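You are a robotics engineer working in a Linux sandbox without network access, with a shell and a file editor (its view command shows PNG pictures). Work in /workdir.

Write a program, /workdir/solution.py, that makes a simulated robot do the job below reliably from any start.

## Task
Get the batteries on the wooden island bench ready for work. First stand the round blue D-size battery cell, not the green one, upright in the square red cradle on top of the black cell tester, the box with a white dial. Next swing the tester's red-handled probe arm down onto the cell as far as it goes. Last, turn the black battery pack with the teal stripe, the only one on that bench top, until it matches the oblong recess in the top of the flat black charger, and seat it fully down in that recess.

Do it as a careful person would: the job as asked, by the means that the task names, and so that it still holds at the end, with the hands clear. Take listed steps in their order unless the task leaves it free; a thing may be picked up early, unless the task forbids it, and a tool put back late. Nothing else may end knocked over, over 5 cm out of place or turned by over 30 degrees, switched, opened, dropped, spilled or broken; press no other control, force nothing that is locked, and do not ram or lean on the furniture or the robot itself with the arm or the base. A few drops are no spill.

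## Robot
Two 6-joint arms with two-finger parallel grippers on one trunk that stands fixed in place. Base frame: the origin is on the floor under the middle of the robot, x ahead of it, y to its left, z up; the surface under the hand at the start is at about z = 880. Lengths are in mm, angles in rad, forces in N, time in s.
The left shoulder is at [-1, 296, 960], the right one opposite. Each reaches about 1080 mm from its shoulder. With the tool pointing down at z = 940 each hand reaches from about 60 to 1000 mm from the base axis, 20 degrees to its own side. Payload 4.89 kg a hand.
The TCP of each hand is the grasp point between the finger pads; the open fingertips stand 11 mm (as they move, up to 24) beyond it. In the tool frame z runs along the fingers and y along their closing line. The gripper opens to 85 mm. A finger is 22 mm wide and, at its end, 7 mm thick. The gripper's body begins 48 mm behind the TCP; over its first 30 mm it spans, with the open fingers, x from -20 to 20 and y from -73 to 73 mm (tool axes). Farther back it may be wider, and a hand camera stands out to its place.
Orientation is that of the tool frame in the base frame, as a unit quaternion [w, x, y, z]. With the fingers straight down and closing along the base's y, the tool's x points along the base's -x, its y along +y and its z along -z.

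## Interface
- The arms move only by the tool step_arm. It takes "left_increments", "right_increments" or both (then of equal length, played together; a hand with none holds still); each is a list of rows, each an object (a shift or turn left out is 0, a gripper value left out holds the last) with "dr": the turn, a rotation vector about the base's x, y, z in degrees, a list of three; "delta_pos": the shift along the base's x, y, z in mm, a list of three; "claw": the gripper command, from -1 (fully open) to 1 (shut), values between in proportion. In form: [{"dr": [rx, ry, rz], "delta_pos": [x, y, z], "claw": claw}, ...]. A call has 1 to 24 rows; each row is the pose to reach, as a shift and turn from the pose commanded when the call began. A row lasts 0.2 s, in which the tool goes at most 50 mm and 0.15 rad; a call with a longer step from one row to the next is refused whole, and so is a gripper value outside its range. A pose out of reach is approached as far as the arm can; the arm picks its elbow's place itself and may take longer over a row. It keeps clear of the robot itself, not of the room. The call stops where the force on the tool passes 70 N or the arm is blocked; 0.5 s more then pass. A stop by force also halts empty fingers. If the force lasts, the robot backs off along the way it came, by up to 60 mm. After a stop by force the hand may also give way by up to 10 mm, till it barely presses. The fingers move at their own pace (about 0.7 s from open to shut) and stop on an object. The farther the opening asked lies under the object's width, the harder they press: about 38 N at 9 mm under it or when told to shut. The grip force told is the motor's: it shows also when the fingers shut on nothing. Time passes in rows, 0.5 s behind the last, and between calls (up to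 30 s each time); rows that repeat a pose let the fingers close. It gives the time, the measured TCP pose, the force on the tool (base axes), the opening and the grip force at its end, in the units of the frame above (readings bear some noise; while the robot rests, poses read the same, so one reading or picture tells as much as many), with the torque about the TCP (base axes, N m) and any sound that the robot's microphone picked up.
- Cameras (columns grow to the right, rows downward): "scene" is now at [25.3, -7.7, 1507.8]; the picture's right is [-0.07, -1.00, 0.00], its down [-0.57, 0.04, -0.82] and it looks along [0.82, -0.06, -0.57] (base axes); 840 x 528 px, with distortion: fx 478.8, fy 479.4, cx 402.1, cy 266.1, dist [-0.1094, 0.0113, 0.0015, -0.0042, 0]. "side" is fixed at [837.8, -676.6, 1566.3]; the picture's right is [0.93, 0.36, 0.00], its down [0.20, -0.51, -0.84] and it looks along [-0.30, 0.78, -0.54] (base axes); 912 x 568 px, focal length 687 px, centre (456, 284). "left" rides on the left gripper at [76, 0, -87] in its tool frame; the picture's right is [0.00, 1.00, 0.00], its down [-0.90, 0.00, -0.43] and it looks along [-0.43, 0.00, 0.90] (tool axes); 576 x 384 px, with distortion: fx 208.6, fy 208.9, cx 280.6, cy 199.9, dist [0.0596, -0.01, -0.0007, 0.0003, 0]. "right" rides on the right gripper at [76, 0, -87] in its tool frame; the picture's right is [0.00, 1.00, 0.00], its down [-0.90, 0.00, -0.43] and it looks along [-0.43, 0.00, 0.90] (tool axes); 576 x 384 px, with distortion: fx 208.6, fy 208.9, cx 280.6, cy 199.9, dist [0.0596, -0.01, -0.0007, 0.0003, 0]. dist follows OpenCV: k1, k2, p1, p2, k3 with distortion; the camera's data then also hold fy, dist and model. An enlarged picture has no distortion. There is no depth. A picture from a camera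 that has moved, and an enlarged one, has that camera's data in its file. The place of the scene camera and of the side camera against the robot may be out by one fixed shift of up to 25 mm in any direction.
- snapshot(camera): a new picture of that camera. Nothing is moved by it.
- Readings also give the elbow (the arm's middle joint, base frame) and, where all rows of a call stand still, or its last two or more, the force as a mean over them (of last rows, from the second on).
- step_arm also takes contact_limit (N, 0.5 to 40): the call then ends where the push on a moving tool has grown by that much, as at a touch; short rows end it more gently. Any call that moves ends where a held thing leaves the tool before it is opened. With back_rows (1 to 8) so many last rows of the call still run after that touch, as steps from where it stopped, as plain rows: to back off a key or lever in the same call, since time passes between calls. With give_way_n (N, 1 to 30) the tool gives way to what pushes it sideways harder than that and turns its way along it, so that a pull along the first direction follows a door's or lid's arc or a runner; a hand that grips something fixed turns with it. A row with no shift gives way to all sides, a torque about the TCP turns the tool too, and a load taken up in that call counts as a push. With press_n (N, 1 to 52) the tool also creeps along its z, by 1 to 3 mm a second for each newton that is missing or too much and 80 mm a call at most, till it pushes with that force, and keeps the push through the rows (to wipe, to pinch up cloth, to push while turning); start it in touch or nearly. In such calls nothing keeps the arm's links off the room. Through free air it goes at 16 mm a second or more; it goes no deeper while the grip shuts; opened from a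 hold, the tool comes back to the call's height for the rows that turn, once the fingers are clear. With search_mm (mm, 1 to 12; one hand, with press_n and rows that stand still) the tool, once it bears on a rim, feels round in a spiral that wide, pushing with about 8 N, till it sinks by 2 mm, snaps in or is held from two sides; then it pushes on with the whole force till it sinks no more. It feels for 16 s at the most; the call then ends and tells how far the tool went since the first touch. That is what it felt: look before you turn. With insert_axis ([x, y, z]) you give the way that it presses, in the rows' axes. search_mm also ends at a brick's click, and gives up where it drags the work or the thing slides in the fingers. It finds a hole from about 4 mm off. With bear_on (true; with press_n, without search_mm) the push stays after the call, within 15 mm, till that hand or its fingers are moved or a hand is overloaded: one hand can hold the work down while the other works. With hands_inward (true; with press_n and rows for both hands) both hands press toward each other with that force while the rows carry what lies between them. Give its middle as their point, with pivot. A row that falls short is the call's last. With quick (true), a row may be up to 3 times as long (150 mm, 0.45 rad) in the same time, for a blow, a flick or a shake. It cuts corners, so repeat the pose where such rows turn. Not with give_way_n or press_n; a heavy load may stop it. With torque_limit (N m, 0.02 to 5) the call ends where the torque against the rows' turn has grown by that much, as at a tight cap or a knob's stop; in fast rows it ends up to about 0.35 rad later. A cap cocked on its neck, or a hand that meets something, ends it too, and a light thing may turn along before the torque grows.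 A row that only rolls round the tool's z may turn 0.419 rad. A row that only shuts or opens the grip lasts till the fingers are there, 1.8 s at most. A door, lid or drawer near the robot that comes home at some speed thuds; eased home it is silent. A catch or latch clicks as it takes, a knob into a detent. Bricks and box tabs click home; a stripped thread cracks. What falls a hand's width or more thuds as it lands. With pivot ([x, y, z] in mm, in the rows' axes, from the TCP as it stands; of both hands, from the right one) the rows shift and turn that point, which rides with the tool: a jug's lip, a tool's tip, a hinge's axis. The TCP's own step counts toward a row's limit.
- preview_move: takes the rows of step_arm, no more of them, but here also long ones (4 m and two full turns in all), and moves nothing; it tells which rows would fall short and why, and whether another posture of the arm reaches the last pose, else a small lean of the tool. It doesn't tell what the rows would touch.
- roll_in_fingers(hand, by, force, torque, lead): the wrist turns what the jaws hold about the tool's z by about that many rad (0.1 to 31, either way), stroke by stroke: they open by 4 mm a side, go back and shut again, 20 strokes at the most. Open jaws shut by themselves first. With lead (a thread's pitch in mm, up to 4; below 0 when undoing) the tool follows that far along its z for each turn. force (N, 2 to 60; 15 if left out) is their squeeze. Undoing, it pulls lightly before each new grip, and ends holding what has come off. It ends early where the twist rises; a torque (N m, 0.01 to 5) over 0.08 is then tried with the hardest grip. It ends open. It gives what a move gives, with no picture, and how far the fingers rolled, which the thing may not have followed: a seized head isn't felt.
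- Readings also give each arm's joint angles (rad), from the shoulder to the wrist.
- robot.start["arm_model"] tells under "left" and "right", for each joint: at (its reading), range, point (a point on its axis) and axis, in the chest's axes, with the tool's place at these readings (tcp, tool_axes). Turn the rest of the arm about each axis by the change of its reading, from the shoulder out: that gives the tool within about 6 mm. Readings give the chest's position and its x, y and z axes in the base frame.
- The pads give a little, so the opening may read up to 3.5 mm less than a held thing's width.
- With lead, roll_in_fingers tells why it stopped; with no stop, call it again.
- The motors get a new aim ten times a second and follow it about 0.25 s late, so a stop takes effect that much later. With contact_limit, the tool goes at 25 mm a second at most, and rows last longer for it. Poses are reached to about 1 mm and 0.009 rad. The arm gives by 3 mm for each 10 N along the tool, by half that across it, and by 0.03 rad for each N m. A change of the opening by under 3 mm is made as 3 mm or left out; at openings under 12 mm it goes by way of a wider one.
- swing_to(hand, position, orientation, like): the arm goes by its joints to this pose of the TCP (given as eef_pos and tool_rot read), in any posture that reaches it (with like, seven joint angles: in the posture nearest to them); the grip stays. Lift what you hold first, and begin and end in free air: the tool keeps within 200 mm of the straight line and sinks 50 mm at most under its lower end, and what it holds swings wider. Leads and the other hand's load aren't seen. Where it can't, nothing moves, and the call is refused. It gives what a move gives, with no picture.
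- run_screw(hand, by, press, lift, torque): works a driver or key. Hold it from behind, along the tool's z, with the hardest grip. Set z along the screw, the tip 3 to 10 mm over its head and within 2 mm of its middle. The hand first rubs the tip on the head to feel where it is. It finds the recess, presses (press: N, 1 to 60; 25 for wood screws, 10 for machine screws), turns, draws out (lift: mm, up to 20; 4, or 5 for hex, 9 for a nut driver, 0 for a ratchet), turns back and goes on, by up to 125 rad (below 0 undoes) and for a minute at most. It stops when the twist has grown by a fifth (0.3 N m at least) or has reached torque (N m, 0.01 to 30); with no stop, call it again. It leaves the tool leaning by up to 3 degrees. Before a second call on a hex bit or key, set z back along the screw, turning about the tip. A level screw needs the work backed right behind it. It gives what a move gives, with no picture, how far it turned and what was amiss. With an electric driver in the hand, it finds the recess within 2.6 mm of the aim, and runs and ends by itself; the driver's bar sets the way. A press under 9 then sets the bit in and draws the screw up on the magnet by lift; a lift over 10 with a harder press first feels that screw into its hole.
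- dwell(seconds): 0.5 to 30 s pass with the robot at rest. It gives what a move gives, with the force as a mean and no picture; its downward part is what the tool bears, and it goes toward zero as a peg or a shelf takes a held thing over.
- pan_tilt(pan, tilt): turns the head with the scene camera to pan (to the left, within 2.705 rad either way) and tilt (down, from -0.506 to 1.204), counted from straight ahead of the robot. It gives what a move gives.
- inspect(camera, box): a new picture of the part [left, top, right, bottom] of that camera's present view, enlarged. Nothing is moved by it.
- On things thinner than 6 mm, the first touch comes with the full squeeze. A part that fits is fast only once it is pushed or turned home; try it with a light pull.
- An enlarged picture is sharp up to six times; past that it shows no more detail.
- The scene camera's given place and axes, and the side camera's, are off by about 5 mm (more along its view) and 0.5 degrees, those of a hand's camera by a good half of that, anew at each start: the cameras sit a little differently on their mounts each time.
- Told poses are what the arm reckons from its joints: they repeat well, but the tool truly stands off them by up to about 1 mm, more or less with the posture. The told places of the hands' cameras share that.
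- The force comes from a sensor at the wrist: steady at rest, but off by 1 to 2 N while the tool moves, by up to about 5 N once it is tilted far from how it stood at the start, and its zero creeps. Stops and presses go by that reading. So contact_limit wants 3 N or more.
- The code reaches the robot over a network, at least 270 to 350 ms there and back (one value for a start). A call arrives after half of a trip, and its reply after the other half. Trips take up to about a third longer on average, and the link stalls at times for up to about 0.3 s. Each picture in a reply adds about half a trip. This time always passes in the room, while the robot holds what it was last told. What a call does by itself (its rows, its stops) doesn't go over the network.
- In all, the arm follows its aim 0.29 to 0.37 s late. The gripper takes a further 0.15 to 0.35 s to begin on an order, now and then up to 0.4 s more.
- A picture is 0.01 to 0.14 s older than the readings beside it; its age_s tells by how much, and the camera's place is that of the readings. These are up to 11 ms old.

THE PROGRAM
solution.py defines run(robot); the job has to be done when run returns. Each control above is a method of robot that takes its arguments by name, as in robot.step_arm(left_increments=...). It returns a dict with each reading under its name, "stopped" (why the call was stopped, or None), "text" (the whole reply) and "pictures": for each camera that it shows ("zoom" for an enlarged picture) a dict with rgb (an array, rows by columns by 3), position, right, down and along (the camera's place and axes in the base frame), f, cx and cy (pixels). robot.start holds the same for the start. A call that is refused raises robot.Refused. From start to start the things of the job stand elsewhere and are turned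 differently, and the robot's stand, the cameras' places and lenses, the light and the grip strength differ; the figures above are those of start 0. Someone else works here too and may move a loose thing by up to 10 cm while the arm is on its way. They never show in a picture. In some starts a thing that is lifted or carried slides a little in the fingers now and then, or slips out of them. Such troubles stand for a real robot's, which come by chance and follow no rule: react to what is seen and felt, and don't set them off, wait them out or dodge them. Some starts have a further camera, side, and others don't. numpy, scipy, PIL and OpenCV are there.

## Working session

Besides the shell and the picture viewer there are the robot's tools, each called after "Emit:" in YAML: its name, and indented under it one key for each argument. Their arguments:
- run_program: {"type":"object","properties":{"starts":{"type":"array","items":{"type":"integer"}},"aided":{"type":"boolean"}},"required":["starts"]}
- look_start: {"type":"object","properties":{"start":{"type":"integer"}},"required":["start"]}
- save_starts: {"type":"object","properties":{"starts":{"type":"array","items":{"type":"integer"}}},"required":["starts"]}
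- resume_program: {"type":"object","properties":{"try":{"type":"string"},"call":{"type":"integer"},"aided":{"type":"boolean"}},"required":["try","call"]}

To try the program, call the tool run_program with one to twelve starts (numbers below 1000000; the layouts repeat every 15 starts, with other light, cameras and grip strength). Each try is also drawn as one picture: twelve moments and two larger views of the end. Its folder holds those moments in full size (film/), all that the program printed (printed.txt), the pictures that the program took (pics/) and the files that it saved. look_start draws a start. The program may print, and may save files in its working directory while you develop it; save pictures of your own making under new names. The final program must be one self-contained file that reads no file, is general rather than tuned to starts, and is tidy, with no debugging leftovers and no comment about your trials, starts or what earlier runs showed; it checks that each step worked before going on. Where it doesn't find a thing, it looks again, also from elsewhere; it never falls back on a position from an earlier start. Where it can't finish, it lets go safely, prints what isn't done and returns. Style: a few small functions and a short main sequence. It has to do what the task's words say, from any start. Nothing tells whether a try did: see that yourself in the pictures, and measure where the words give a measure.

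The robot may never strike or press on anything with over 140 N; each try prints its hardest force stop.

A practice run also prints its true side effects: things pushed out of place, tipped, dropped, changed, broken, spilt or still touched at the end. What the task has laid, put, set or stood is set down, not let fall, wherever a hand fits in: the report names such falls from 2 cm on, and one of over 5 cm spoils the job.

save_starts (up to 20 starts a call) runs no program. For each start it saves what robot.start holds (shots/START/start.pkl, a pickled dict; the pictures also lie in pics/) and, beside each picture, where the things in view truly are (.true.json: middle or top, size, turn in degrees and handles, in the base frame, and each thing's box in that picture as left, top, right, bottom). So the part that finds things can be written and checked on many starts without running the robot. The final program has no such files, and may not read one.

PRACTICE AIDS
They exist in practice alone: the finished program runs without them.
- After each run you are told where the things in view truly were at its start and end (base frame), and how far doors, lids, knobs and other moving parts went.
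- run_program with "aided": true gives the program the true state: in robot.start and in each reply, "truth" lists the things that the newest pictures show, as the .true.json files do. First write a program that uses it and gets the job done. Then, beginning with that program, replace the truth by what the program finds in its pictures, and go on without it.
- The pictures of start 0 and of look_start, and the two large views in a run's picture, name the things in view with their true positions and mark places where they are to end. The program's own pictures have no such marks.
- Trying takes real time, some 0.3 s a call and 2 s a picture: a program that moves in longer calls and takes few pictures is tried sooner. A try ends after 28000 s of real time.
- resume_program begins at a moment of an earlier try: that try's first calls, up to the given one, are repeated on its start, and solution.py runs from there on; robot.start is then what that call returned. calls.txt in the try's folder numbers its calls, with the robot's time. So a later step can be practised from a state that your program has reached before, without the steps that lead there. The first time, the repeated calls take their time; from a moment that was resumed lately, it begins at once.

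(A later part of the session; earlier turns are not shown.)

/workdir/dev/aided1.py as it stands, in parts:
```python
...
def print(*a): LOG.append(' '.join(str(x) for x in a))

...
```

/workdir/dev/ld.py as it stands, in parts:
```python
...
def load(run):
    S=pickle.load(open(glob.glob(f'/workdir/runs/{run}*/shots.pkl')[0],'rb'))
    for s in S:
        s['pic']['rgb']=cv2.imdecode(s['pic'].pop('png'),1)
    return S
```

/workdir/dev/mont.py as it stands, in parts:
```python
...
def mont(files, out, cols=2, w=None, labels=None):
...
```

View /tmp/a.png

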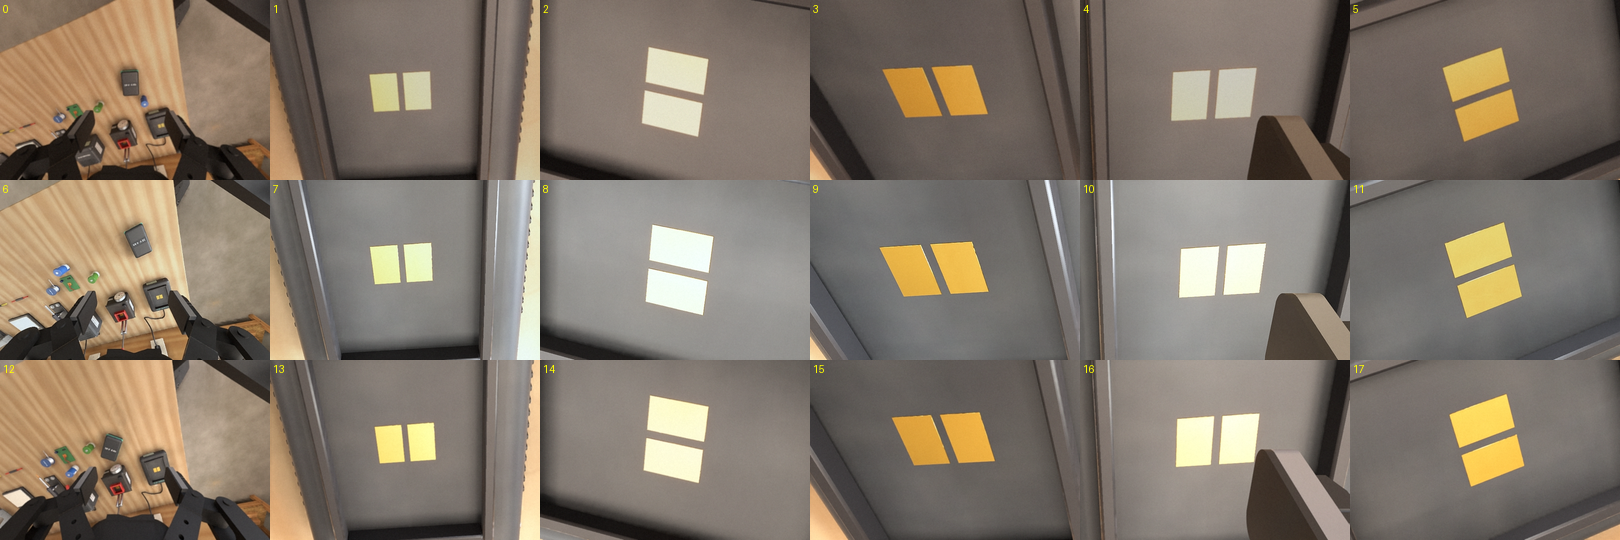

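```bash
cd /workdir; ls; ls dev runs; cat dev/base.py; cat dev/vis.py
```

```text
dev
pics
runs
shots
show.py
solution.py
start0
dev:
aided1.py
base.py
ld.py
mont.py
vis.py

runs:
002_start0
003_start0
004_start11
004_start2
004_start4
004_start6
004_start8
004_start9
005_start20
005_start21
005_start22
005_start23
005_start24
005_start25
005_start26
005_start27
005_start28
005_start29
005_start30
005_start31
import numpy as np, cv2, pickle
from scipy.spatial.transform import Rotation as Rot

def tool_rot(yaw, lean=0.0, flip=False):
    """yaw: direction the tool leans toward (deg); camera is behind unless flip"""
    R0 = np.diag([-1.0, 1.0, -1.0])
    R = Rot.from_euler('z', yaw, degrees=True).as_matrix() @ Rot.from_euler('y', -lean, degrees=True).as_matrix() @ R0
    if flip: R = R @ np.diag([-1.0, -1.0, 1.0])
    return R

class Bot:
    def __init__(s, robot):
        s.r = robot; s.last = robot.start; s.log=[]
    def pose(s, h):
        q = s.last[h + '_tool_rot']
        return np.array(s.last[h + '_eef_pos'], float), Rot.from_quat([q[1], q[2], q[3], q[0]]).as_matrix()
    def rows(s, h, rows, **kw):
        s.last = s.r.step_arm(**{h + '_increments': rows}, **kw)
        return s.last
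    def move(s, h, p, R=None, claw=None, step=40, turn=0.12, **kw):
        for _ in range(4):
            p0, R0 = s.pose(h)
            d = np.array(p, float) - p0
            w = np.zeros(3) if R is None else Rot.from_matrix(R @ R0.T).as_rotvec()
            n = max(1, int(np.ceil(max(np.linalg.norm(d) / step, np.linalg.norm(w) / turn))))
            rows = [dict(delta_pos=(d * k / n).tolist(), dr=np.degrees(w * k / n).tolist()) for k in range(1, min(n, 24) + 1)]
            if claw is not None:
                for r in rows: r['claw'] = claw
            s.rows(h, rows, **kw)
            if n <= 24 or s.last['stopped']: break
        p1, R1 = s.pose(h)
        print('move', h, np.round(p, 1), 'err', np.round(p1 - p, 1), 'stopped', s.last['stopped'], 'F', s.last[h + '_wrist_force'], 'gap', s.last[h+'_finger_gap'], 't', s.last['clock'])
        return s.last
    def grip(s, h, claw):
        s.rows(h, [dict(claw=claw)])
        print('grip', s.last[h+'_finger_gap'], s.last[h+'_finger_force'])

def project(c, P):
    d = np.atleast_2d(P) - c['position']
    z = d @ c['along']; x = d @ c['right'] / z; y = d @ c['down'] / z
    if 'dist' in c:
        k1, k2, p1, p2, k3 = c['dist']; r = x * x + y * y
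        g = 1 + k1 * r + k2 * r * r + k3 * r ** 3
        x, y = x * g + 2 * p1 * x * y + p2 * (r + 2 * x * x), y * g + p1 * (r + 2 * y * y) + 2 * p2 * x * y
    return np.c_[c['f'] * x + c['cx'], c.get('fy', c['f']) * y + c['cy']]

def U(yaw):
    return np.array([np.cos(np.radians(yaw)), np.sin(np.radians(yaw)), 0.0])
UP = np.array([0, 0, 1.0])
def claw(gap): return float(np.clip(1 - 2 * gap / 85, -1, 1))

class Rec(Bot):
    """dev helper: takes pictures and keeps them with the truth"""
    def __init__(s, robot, h='right'):
        super().__init__(robot); s.h = h; s.shots = []; s.T = {}
        c = robot.start['pictures'][h]; p, R = s.pose(h)
        s.mount = {k: R.T @ c[k] for k in ('right', 'down', 'along')}; s.mount['position'] = R.T @ (c['position'] - p)
        s.c0 = {k: v for k, v in c.items() if k != 'rgb'}
        s.note(robot.start)
    def note(s, r):
        for t in r.get('truth', []): s.T[t['name']] = t
    def cam(s):
        p, R = s.pose(s.h); c = dict(s.c0)
        for k, v in s.mount.items(): c[k] = R @ v
        c['position'] = c['position'] + p
        return c
    def keep(s, tag, pic, r):
        s.note(r)
        pic = dict(pic); rgb = pic.pop('rgb'); pic['png'] = cv2.imencode('.png', rgb)[1]
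        s.shots.append(dict(tag=tag, pic=pic, pose=s.pose(s.h), gap=s.last[s.h + '_finger_gap'], truth=r.get('truth'), T=dict(s.T)))
    def snap(s, tag, cam=None):
        cam = cam or s.h
        r = s.r.snapshot(camera=cam); s.keep(tag, r['pictures'][cam], r)
    def zoom(s, tag, P, rad):
        c = s.cam(); u, v = project(c, np.array(P, float))[0]
        h = max(32, rad * c['f'] / ((np.array(P) - c['position']) @ c['along']))
        h = min(h, 192); u = np.clip(u, 1.5 * h, 576 - 1.5 * h); v = np.clip(v, h, 384 - h)
        r = s.r.inspect(camera=s.h, box=[int(u - 1.5 * h), int(v - h), int(u + 1.5 * h), int(v + h)])
        s.keep(tag, r['pictures']['zoom'], r)
    def aim(s, P, R, dist):
        """TCP place at which the camera looks straight at P from dist"""
        return np.array(P) - R @ (s.mount['position'] + dist * s.mount['along'])
    def save(s):
        pickle.dump(s.shots, open('shots.pkl', 'wb'))
import cv2, numpy as np
from scipy.ndimage import map_coordinates
from scipy.optimize import least_squares
from scipy.spatial.transform import Rotation

UP = np.array([0.0, 0.0, 1.0])
def turn(v): return Rotation.from_rotvec(v, degrees=True).as_matrix()
def yawed(a): return turn([0, 0, a])

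class View:
    def __init__(self, pic, mount=np.zeros(6)):
        self.rgb = pic['rgb']; self.f = pic['f']; self.c = np.array([pic['cx'], pic['cy']])
        self.axes0 = np.array([pic['right'], pic['down'], pic['along']]); self.pos0 = np.array(pic['position'])
        self.mount = mount; self.masks = {}
    def frame(self, mount=None):
        m = self.mount if mount is None else mount
        return turn(m[3:]) @ self.axes0, self.pos0 + m[:3] @ self.axes0
    def project(self, P, mount=None):
        A, p = self.frame(mount); d = (P - p) @ A.T
        return self.c + self.f * d[..., :2] / d[..., 2:]
    def scale(self, P):
        A, p = self.frame(); return self.f / ((P - p) @ A[2])
    def mask(self, colour):
        if colour not in self.masks:
            rgb = cv2.GaussianBlur(self.rgb, (0, 0), 0.7).astype(np.float32)
            h, s, v = cv2.split(cv2.cvtColor(rgb, cv2.COLOR_RGB2HSV))
            band = lambda lo, hi: (h - lo) % 360 < (hi - lo) % 360
            if colour == 'red': m = band(335, 14) & (s > 0.33) & (v > 60)
            if colour == 'blue': m = band(195, 255) & (s > 0.25) & (v > 30)
            if colour == 'teal': m = band(135, 185) & (s > 0.27) & (v > 45)
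            if colour == 'gold': m = band(18, 70) & (s * v > 55) | (v > 235)
            if colour == 'text':
                g = rgb.min(axis=2); k = np.ones((15, 15), np.uint8)
                m = cv2.morphologyEx(g, cv2.MORPH_TOPHAT, k) > 55
            self.masks[colour] = m
        return self.masks[colour]

def box(a, b, z0, z1, cut=0.0):
    q = [(a - cut, b), (a, b - cut)]
    return np.array([(sx * x, sy * y, z) for x, y in q for sx in (1, -1) for sy in (1, -1) for z in (z0, z1)], float)
def rod(r, z0, z1, n=32):
    t = np.arange(n) * 2 * np.pi / n
    return np.array([(r * np.cos(a), r * np.sin(a), z) for a in t for z in (z0, z1)])

def edges(view, colour, shape, R, p, reach):
    """points of the shape's outline, their outward normals in the picture and where the colour ends there"""
    uv = view.project(shape @ R.T + p); k = view.scale(p)
    a = cv2.convexHull(uv.astype(np.float32), returnPoints=False)[:, 0]; b = np.roll(a, -1)
    length = np.linalg.norm(uv[b] - uv[a], axis=1); ends = np.r_[0, np.cumsum(length)]
    at = np.arange(0.5, 160) / 160 * ends[-1]; i = np.searchsorted(ends, at) - 1
    t = ((at - ends[i]) / length[i])[:, None]
    points = shape[a[i]] * (1 - t) + shape[b[i]] * t
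    normal = (uv[b] - uv[a])[i] @ [[0, -1], [1, 0]] / length[i, None]
    steps = np.arange(-np.ceil(reach * k) - 1, np.ceil(reach * k) + 2)
    start = view.project(points @ R.T + p)
    line = start[:, None] + steps[:, None] * normal[:, None]
    soft = cv2.GaussianBlur(view.mask(colour).astype(np.float32), (0, 0), 1.0)
    level = map_coordinates(soft, [line[..., 1], line[..., 0]], order=1, cval=np.nan) - 0.5
    cross = (level[:, :-1] > 0) & (level[:, 1:] <= 0)
    j = np.where(cross, abs(steps[:-1] + 0.5), 1e9).argmin(axis=1); n = np.flatnonzero(cross.any(axis=1)); j = j[n]
    off = steps[j] + level[n, j] / (level[n, j] - level[n, j + 1])
    return points[n], normal[n], start[n] + off[:, None] * normal[n], k
```

```bash
cd /workdir; cat dev/aided1.py; cat dev/ld.py dev/mont.py; cat /tmp/cal.py
```

```text
import numpy as np, cv2, pickle
from scipy.spatial.transform import Rotation as Rot

def tool_rot(yaw, lean=0.0, flip=False):
    """yaw: direction the tool leans toward (deg); camera is behind unless flip"""
    R0 = np.diag([-1.0, 1.0, -1.0])
    R = Rot.from_euler('z', yaw, degrees=True).as_matrix() @ Rot.from_euler('y', -lean, degrees=True).as_matrix() @ R0
    if flip: R = R @ np.diag([-1.0, -1.0, 1.0])
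    return R

class Bot:
    def __init__(s, robot):
        s.r = robot; s.last = robot.start; s.log=[]
    def pose(s, h):
        q = s.last[h + '_tool_rot']
        return np.array(s.last[h + '_eef_pos'], float), Rot.from_quat([q[1], q[2], q[3], q[0]]).as_matrix()
    def rows(s, h, rows, **kw):
        s.last = s.r.step_arm(**{h + '_increments': rows}, **kw)
        return s.last
    def move(s, h, p, R=None, claw=None, step=40, turn=0.12, **kw):
        for _ in range(4):
            p0, R0 = s.pose(h)
            d = np.array(p, float) - p0
            w = np.zeros(3) if R is None else Rot.from_matrix(R @ R0.T).as_rotvec()
            n = max(1, int(np.ceil(max(np.linalg.norm(d) / step, np.linalg.norm(w) / turn))))
            rows = [dict(delta_pos=(d * k / n).tolist(), dr=np.degrees(w * k / n).tolist()) for k in range(1, min(n, 24) + 1)]
            if claw is not None:
                for r in rows: r['claw'] = claw
            s.rows(h, rows, **kw)
            if n <= 24 or s.last['stopped']: break
        p1, R1 = s.pose(h)
        print('move', h, np.round(p, 1), 'err', np.round(p1 - p, 1), 'stopped', s.last['stopped'], 'F', s.last[h + '_wrist_force'], 'gap', s.last[h+'_finger_gap'], 't', s.last['clock'])
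        return s.last
    def grip(s, h, claw):
        s.rows(h, [dict(claw=claw)])
        print('grip', s.last[h+'_finger_gap'], s.last[h+'_finger_force'])

def project(c, P):
    d = np.atleast_2d(P) - c['position']
    z = d @ c['along']; x = d @ c['right'] / z; y = d @ c['down'] / z
    if 'dist' in c:
        k1, k2, p1, p2, k3 = c['dist']; r = x * x + y * y
        g = 1 + k1 * r + k2 * r * r + k3 * r ** 3
        x, y = x * g + 2 * p1 * x * y + p2 * (r + 2 * x * x), y * g + p1 * (r + 2 * y * y) + 2 * p2 * x * y
    return np.c_[c['f'] * x + c['cx'], c.get('fy', c['f']) * y + c['cy']]

def U(yaw):
    return np.array([np.cos(np.radians(yaw)), np.sin(np.radians(yaw)), 0.0])
UP = np.array([0, 0, 1.0])
def claw(gap): return float(np.clip(1 - 2 * gap / 85, -1, 1))

class Rec(Bot):
    """dev helper: takes pictures and keeps them with the truth"""
    def __init__(s, robot, h='right'):
        super().__init__(robot); s.h = h; s.shots = []; s.T = {}
        c = robot.start['pictures'][h]; p, R = s.pose(h)
        s.mount = {k: R.T @ c[k] for k in ('right', 'down', 'along')}; s.mount['position'] = R.T @ (c['position'] - p)
        s.c0 = {k: v for k, v in c.items() if k != 'rgb'}
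        s.note(robot.start)
    def note(s, r):
        for t in r.get('truth', []): s.T[t['name']] = t
    def cam(s):
        p, R = s.pose(s.h); c = dict(s.c0)
        for k, v in s.mount.items(): c[k] = R @ v
        c['position'] = c['position'] + p
        return c
    def keep(s, tag, pic, r):
        s.note(r)
        pic = dict(pic); rgb = pic.pop('rgb'); pic['png'] = cv2.imencode('.png', rgb)[1]
        s.shots.append(dict(tag=tag, pic=pic, pose=s.pose(s.h), gap=s.last[s.h + '_finger_gap'], truth=r.get('truth'), T=dict(s.T)))
    def snap(s, tag, cam=None):
        cam = cam or s.h
        r = s.r.snapshot(camera=cam); s.keep(tag, r['pictures'][cam], r)
    def zoom(s, tag, P, rad):
        c = s.cam(); u, v = project(c, np.array(P, float))[0]
        h = max(32, rad * c['f'] / ((np.array(P) - c['position']) @ c['along']))
        h = min(h, 192); u = np.clip(u, 1.5 * h, 576 - 1.5 * h); v = np.clip(v, h, 384 - h)
        r = s.r.inspect(camera=s.h, box=[int(u - 1.5 * h), int(v - h), int(u + 1.5 * h), int(v + h)])
        s.keep(tag, r['pictures']['zoom'], r)
    def aim(s, P, R, dist):
        """TCP place at which the camera looks straight at P from dist"""
        return np.array(P) - R @ (s.mount['position'] + dist * s.mount['along'])
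    def save(s):
        pickle.dump(s.shots, open('shots.pkl', 'wb'))

import builtins
LOG = []
def print(*a): LOG.append(' '.join(str(x) for x in a))

def run(robot):
    b = Rec(robot); h = 'right'; T = b.T
    try:
        job(b, h, T, robot)
    finally:
        b.save(); open('log.txt', 'w').write('\n'.join(LOG))

def rel(b, name, tag):
    t = b.T[name]; off = np.array(t['centre']) - b.pose(b.h)[0]
    print('REL', tag, name, np.round(off, 1), 'yaw', t['yaw'], 'tilt', t['tilt'], t['centre'], 'gap', b.last[b.h + '_finger_gap'], b.last[b.h + '_finger_force'], b.last[b.h + '_wrist_force'], b.last[b.h + '_ft_torque'], 't', b.last['clock'])
    return off

def job(b, h, T, robot):
    b.move('left', [380, 330, 1300], tool_rot(0))
    b.move(h, [380, -380, 1300], tool_rot(0))
    robot.pan_tilt(pan=-0.1, tilt=0.75)
    b.snap('scene', 'scene')
    cr = np.array(T['cell tester cradle']['top']); dk = np.array(T['charger dock']['top'])
    yaw = T['cell tester cradle']['yaw'] + 90
    hd = np.degrees(np.arctan2(dk[1] + 420, dk[0] - 60))
    b.move(h, [520, -110, 1220], tool_rot(25, 0)); b.snap('over')
    for roll, l, d, side in ((0, 20, 200, 0), (-100, 20, 110, 0), (0, 20, 90, 60), (0, 5, 90, -60), (100, 20, 110, 0)):
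        R = tool_rot(hd, l) @ Rot.from_euler('z', roll, degrees=True).as_matrix()
        b.move(h, dk - R[:, 2] * d + U(hd + 90) * side - U(hd) * (40 if l == 5 else 0), R); b.zoom('dock', dk, 30)
    RC = tool_rot(yaw, 22)
    b.move(h, dk + UP * 200 - U(hd) * 70, tool_rot(hd, 20))
    b.move(h, cr + UP * 170 - U(yaw) * 90, RC); b.zoom('tester', cr + UP * 80, 130)
    b.move(h, cr + UP * 100 - U(yaw) * 30, RC); b.zoom('cradle', cr, 45)
    b.move(h, cr + UP * 170 - U(yaw) * 90, RC)
    # cell
    for k in range(3):
        c = np.array(T['blue d cell']['centre'])
        R = tool_rot(25, 0); b.move(h, b.aim(c, R, 280), R); b.zoom('celltop', c, 130)
        if np.linalg.norm(c - T['blue d cell']['centre']) < 3: break
        print('MOVED cell', c, T['blue d cell'])
    c = np.array(T['blue d cell']['centre'])
    g = np.array(T['green d cell']['centre']) if 'green d cell' in T else cr + [-113, -183, 0]
    ys = np.arange(-30, 91, 10); others = [g, cr, cr - U(yaw) * 50]
    def clear(y):
        return min(np.linalg.norm((c + s * U(y + 90) * 35 - o)[:2]) - rr for s in (1, -1) for o, rr in zip(others, (17, 50, 40)))
    y = max(ys, key=lambda y: min(clear(y), 40) - abs(y - yaw) * 0.01)
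    R = tool_rot(y, 22)
    for k in range(3):
        c = np.array(T['blue d cell']['centre'])
        b.move(h, c + UP * 90, R, claw=claw(56)); b.zoom('cell', c, 55)
        if np.linalg.norm(c - T['blue d cell']['centre']) < 3: break
        print('MOVED cell 2', c, T['blue d cell'])
    b.move(h, c + UP * 14, R, step=20); b.grip(h, 1); b.zoom('cellheld0', c, 50); rel(b, 'blue d cell', 'held0')
    b.move(h, c + UP * 134, R); b.zoom('cellheld1', b.pose(h)[0] - UP * 14, 50); rel(b, 'blue d cell', 'held1')
    b.move(h, cr + UP * 85 - U(yaw) * 40, RC); b.move(h, cr + UP * 80, RC); b.zoom('cellheld2', b.pose(h)[0] - UP * 14, 50); off = rel(b, 'blue d cell', 'held2')
    if b.last[h + '_finger_gap'] > 20:
        b.move(h, cr + UP * 55 - off, RC)
        b.move(h, cr + UP * 26 - off, RC, contact_limit=6)
        b.zoom('cellin', cr + UP * 30, 60); rel(b, 'blue d cell', 'in')
        b.grip(h, claw(50)); b.move(h, b.pose(h)[0] - RC[:, 2] * 70, RC); b.zoom('celldone', cr + UP * 30, 60); rel(b, 'blue d cell', 'done')
    else:
        b.snap('lost'); b.move(h, [520, -110, 1220], tool_rot(25, 0), claw=-1); b.snap('lost'); rel(b, 'blue d cell', 'lost')
    # probe
    pv = np.array(T['cell tester probe']['pivot'])
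    RP = tool_rot(yaw, 45)
    b.move(h, pv + UP * 150 - U(yaw) * 70, RP, claw=claw(50)); b.zoom('probe', pv + UP * 80, 90); b.grip(h, 1)
    def tip(a, r, R):
        """TCP with the fingertips' lower edge on the back of the handle"""
        a = np.radians(a); e = UP * np.cos(a) - U(yaw) * np.sin(a); n = UP * np.sin(a) + U(yaw) * np.cos(a)
        return pv + r * e + 6.3 * n - R @ np.array([11, 0, 24.0])
    b.move(h, tip(0, 112, RP) + UP * 28 - U(yaw) * 30, RP)
    b.move(h, tip(0, 112, RP) + UP * 28 + U(yaw) * 22, RP)
    b.move(h, tip(0, 112, RP) + U(yaw) * 22, RP, step=15); b.zoom('swing', pv + UP * 80, 90); print('PROBE', T['cell tester probe'])
    for a0, a1 in ((-5, 20), (20, 40), (40, 60), (60, 80), (80, 97)):
        p0, R0 = b.pose(h); rows = []
        for a in np.linspace(a0, a1, 6)[1:]:
            R = tool_rot(yaw, np.interp(a, [30, 80], [45, 20]))
            rows.append(dict(delta_pos=(tip(a, np.interp(a, [30, 80], [112, 95]), R) - p0).tolist(), dr=Rot.from_matrix(R @ R0.T).as_rotvec(degrees=True).tolist()))
        r = b.rows(h, rows, **(dict(contact_limit=5) if a1 > 90 else {}))
        b.zoom('swing', pv + UP * 30 - U(yaw) * 30, 90); t = T['cell tester probe']
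        print('SWING', a1, r['stopped'], r[h + '_eef_pos'], r[h + '_wrist_force'], t['now'], t['pivot'], T['blue d cell']['centre'], T['blue d cell']['tilt'])
    b.move(h, b.pose(h)[0] + UP * 80, R, claw=claw(60)); b.zoom('probedone', pv - U(yaw) * 60, 90); print('PROBE', T['cell tester probe'])
    # pack
    for k in range(3):
        c = np.array(T['battery pack']['centre'])
        R = tool_rot(25, 0); b.move(h, b.aim(c, R, 300), R, claw=-1); b.zoom('packtop', c, 150)
        if np.linalg.norm(c - T['battery pack']['centre']) < 3: break
        print('MOVED pack', c, T['battery pack'])
    for k in range(3):
        c = np.array(T['battery pack']['centre']); y = (T['battery pack']['yaw'] + 90 - 35 + 90) % 180 + 35 - 90
        R = tool_rot(y, 15)
        b.move(h, c + UP * 100 - U(y) * 30, R); b.zoom('pack', c, 90)
        if np.linalg.norm(c - T['battery pack']['centre']) < 3: break
        print('MOVED pack 2', c, T['battery pack'])
    b.move(h, c + UP * 65, R); b.move(h, c + UP * 11, R, step=20); b.grip(h, 1); b.zoom('packheld0', c - U(y) * 30, 60); rel(b, 'battery pack', 'held0')
    b.move(h, c + UP * 100, R); b.zoom('packheld1', b.pose(h)[0] - UP * 11 - U(y) * 30, 60); rel(b, 'battery pack', 'held1')
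    RD = tool_rot(yaw, 15)
    b.move(h, dk + UP * 75, RD); b.zoom('packheld2', b.pose(h)[0] - UP * 11 - U(yaw) * 30, 60); off = rel(b, 'battery pack', 'held2')
    if b.last[h + '_finger_gap'] > 50:
        b.move(h, dk + UP * 46 - off, RD)
        b.move(h, dk + UP * 20 - off, RD, contact_limit=12)
        b.zoom('packin', dk + UP * 26 - U(yaw) * 30, 60); rel(b, 'battery pack', 'in')
        b.grip(h, -1); b.move(h, b.pose(h)[0] + UP * 90 - U(yaw) * 30, RD); b.zoom('packdone', dk + UP * 26, 90); rel(b, 'battery pack', 'done')
    else:
        b.snap('lost'); b.move(h, [520, -110, 1220], tool_rot(25, 0), claw=-1); b.snap('lost'); rel(b, 'battery pack', 'lost')
import pickle, cv2, glob, sys, numpy as np
sys.path.insert(0,'/workdir/dev')
from mont import mont
def load(run):
    S=pickle.load(open(glob.glob(f'/workdir/runs/{run}*/shots.pkl')[0],'rb'))
    for s in S:
        s['pic']['rgb']=cv2.imdecode(s['pic'].pop('png'),1)
    return S
import sys
from PIL import Image, ImageDraw
def mont(files, out, cols=2, w=None, labels=None):
    ims=[Image.open(f).convert('RGB') if isinstance(f,str) else Image.fromarray(f) for f in files]
    if w: ims=[i.resize((w,int(i.height*w/i.width)),Image.LANCZOS) for i in ims]
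    W=max(i.width for i in ims);H=max(i.height for i in ims)
    M=Image.new('RGB',(W*cols,H*((len(ims)+cols-1)//cols)))
    for k,i in enumerate(ims):
        M.paste(i,((k%cols)*W,(k//cols)*H))
        lab = labels[k] if labels else (files[k].replace('runs/','').replace('/pics','') if isinstance(files[k],str) else str(k))
        ImageDraw.Draw(M).text(((k%cols)*W+3,(k//cols)*H+3),lab,fill=(255,255,0))
    M.save(out)
if __name__=='__main__':
    mont(sys.argv[4:],sys.argv[1],int(sys.argv[2]),int(sys.argv[3]) or None)
import sys; sys.path.insert(0,'dev')
from ld import *; from vis import *
np.set_printoptions(precision=2,suppress=True,linewidth=200)
import pickle
out={}
for run in ['004_start9','004_start2','004_start4','004_start6','004_start8','004_start11']:
    S=load(run); D=[s for s in S if s['tag']=='dock']
    V=[View(s['pic']) for s in D]; t=D[0]['T']['charger dock']
    x=np.r_[np.zeros(6),t['top'][0],t['top'][1],t['yaw']+90,10,13,920.]
    for reach in (8,4,2,1):
        for v in V: v.mount=x[:6]
        U=box(1,1,0,0)
        E=[edges(v,'gold',U*[x[9],x[10],1],yawed(x[8]),np.r_[x[6:8],x[11]],reach) for v in V]
        s0=np.array([x[9],x[10],1])
        def res(y):
            r=[((v.project((e[0]/s0*[y[9],y[10],1])@yawed(y[8]).T+np.r_[y[6:8],y[11]],y[:6])-e[2])*e[1]).sum(1)/e[3] for v,e in zip(V,E)]
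            return np.r_[np.concatenate(r),y[:3]/3*1,y[3:6]/0.3*1,(y[11]-920.2)*float(sys.argv[1])]
        o=least_squares(res,x,loss='soft_l1',f_scale=reach/3); x=o.x
    print(run,'mount',x[:6],'pose',x[6:9]-[*t['top'][:2],45],'dims',x[9:],'rms',np.sqrt(np.mean(o.fun[:-7]**2)).round(2),[len(e[0]) for e in E])
    out[run]=x[:6]
pickle.dump(out,open('/tmp/mounts.pkl','wb'))
```

View /workdir/start0/pics/000_scene.png

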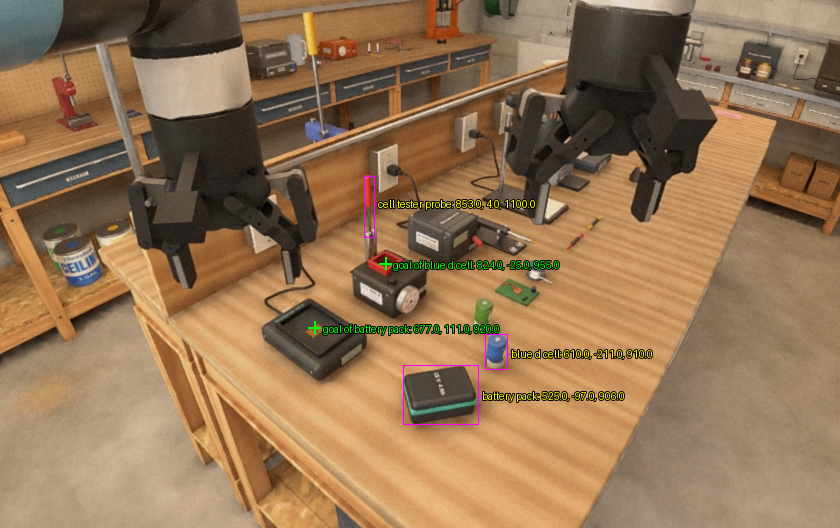

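```bash
cd /workdir; cat > /tmp/m1.py <<'E'
import sys; sys.path.insert(0,'dev')
from ld import *
S=load('004_start2')
print([s['tag'] for s in S])
mont([s['pic']['rgb'] for s in S if s['tag']!='scene'],'/tmp/a.png',6,330,[s['tag'] for s in S if s['tag']!='scene'])
import json
for k,t in S[-1]['T'].items(): print(json.dumps({a:b for a,b in t.items() if a!='box'}))
E
python /tmp/m1.py
```

```text
['scene', 'over', 'dock', 'dock', 'dock', 'dock', 'dock', 'tester', 'cradle', 'celltop', 'cell', 'cellheld0', 'cellheld1', 'cellheld2', 'cellin', 'celldone', 'probe', 'swing', 'swing', 'swing', 'swing', 'swing', 'swing', 'probedone', 'packtop', 'pack', 'packheld0', 'packheld1', 'packheld2', 'packin', 'packdone']
{"name": "blue d cell", "centre": [788.0, -60.0, 985.0], "size": [33.0, 33.0, 60.0], "yaw": 61.0, "tilt": 0, "foot_top_z": [955.0, 1015.0]}
{"name": "cell tester cradle", "top": [788.0, -60.0, 955.0], "size": [39.0, 39.0], "yaw": -45.0}
{"name": "cell tester probe", "centre": [759.0, -89.0, 1019.0], "handles": [[751.0, -97.0, 1019.0]], "moves": "turns", "axis": [0.71, -0.71, 0.0], "pivot": [817.0, -31.0, 1017.0], "now": 89.3, "shut_open": [0.0, 90.0]}
{"name": "battery pack", "centre": [642.0, 77.0, 946.0], "size": [70.0, 106.0, 52.0], "yaw": 135.0, "tilt": 0, "foot_top_z": [920.0, 972.0]}
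{"name": "charger dock", "top": [641.0, 76.0, 920.0], "size": [76.0, 112.0], "yaw": -45.0}
{"name": "green d cell", "centre": [675.0, -244.0, 910.0], "size": [33.0, 33.0, 60.0], "yaw": -45.0, "tilt": 0, "foot_top_z": [880.0, 940.0]}
{"name": "cell test button", "centre": [728.0, -71.0, 962.0], "handles": [[728.0, -71.0, 968.0]], "moves": "slides", "axis": [0.0, 0.0, -1.0], "now": -0.0, "shut_open": [0.0, 5.0]}
{"name": "pack charger", "centre": [647.0, 81.0, 906.0], "size": [125.0, 170.0, 52.0], "yaw": -45.0, "tilt": 0, "foot_top_z": [880.0, 932.0]}
{"name": "cell tester", "centre": [776.0, -72.0, 952.0], "size": [110.0, 134.0, 144.0], "yaw": -45.0, "tilt": 0, "foot_top_z": [880.0, 1024.0]}
{"name": "pack charger cord", "centre": [799.0, 145.0, 919.0], "corners": [[831.0, 97.0, 885.0], [849.0, 156.0, 1010.0], [764.0, 191.0, 890.0], [707.0, 142.0, 900.0]], "top_z": 1010.0}
{"name": "pack charger plug", "centre": [867.0, 174.0, 1010.0], "size": [28.0, 24.0, 46.0], "yaw": -45.0, "tilt": 90, "foot_top_z": [998.0, 1022.0]}
{"name": "batteries drawer", "centre": [551.0, -245.0, 741.0], "handles": [[382.0, -413.0, 784.0]], "moves": "slides", "axis": [-0.71, -0.71, 0.0], "now": 0.0, "shut_open": [0.0, 336.0]}
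{"name": "soldering station", "centre": [958.0, -201.0, 927.0], "size": [115.0, 130.0, 95.0], "yaw": -45.0, "tilt": 0, "foot_top_z": [880.0, 975.0]}
{"name": "trailer lamp board", "centre": [774.0, -343.0, 889.0], "size": [60.0, 80.0, 18.0], "yaw": -45.0, "tilt": 0, "foot_top_z": [880.0, 898.0]}
{"name": "soldering station switch", "centre": [929.0, -282.0, 919.0], "handles": [[923.0, -287.0, 915.0]], "moves": "turns", "axis": [-0.71, 0.71, 0.0], "pivot": [938.0, -273.0, 925.0], "now": -0.0, "shut_open": [0.0, 50.0]}
{"name": "reel of solder wire", "centre": [821.0, -414.0, 894.0], "size": [78.0, 44.0, 28.0], "yaw": -140.0, "tilt": 0, "foot_top_z": [880.0, 908.0]}
{"name": "soldering iron", "centre": [973.0, -356.0, 920.0], "size": [22.0, 202.0, 22.0], "yaw": -45.0, "tilt": 22, "foot_top_z": [906.0, 935.0]}
{"name": "soldering station cord", "centre": [1084.0, -140.0, 921.0], "corners": [[1107.0, -178.0, 889.0], [1125.0, -119.0, 1010.0], [1050.0, -114.0, 894.0], [1004.0, -155.0, 900.0]], "top_z": 1010.0}
{"name": "soldering station plug", "centre": [1142.0, -102.0, 1010.0], "size": [28.0, 24.0, 46.0], "yaw": -45.0, "tilt": 90, "foot_top_z": [998.0, 1022.0]}
```

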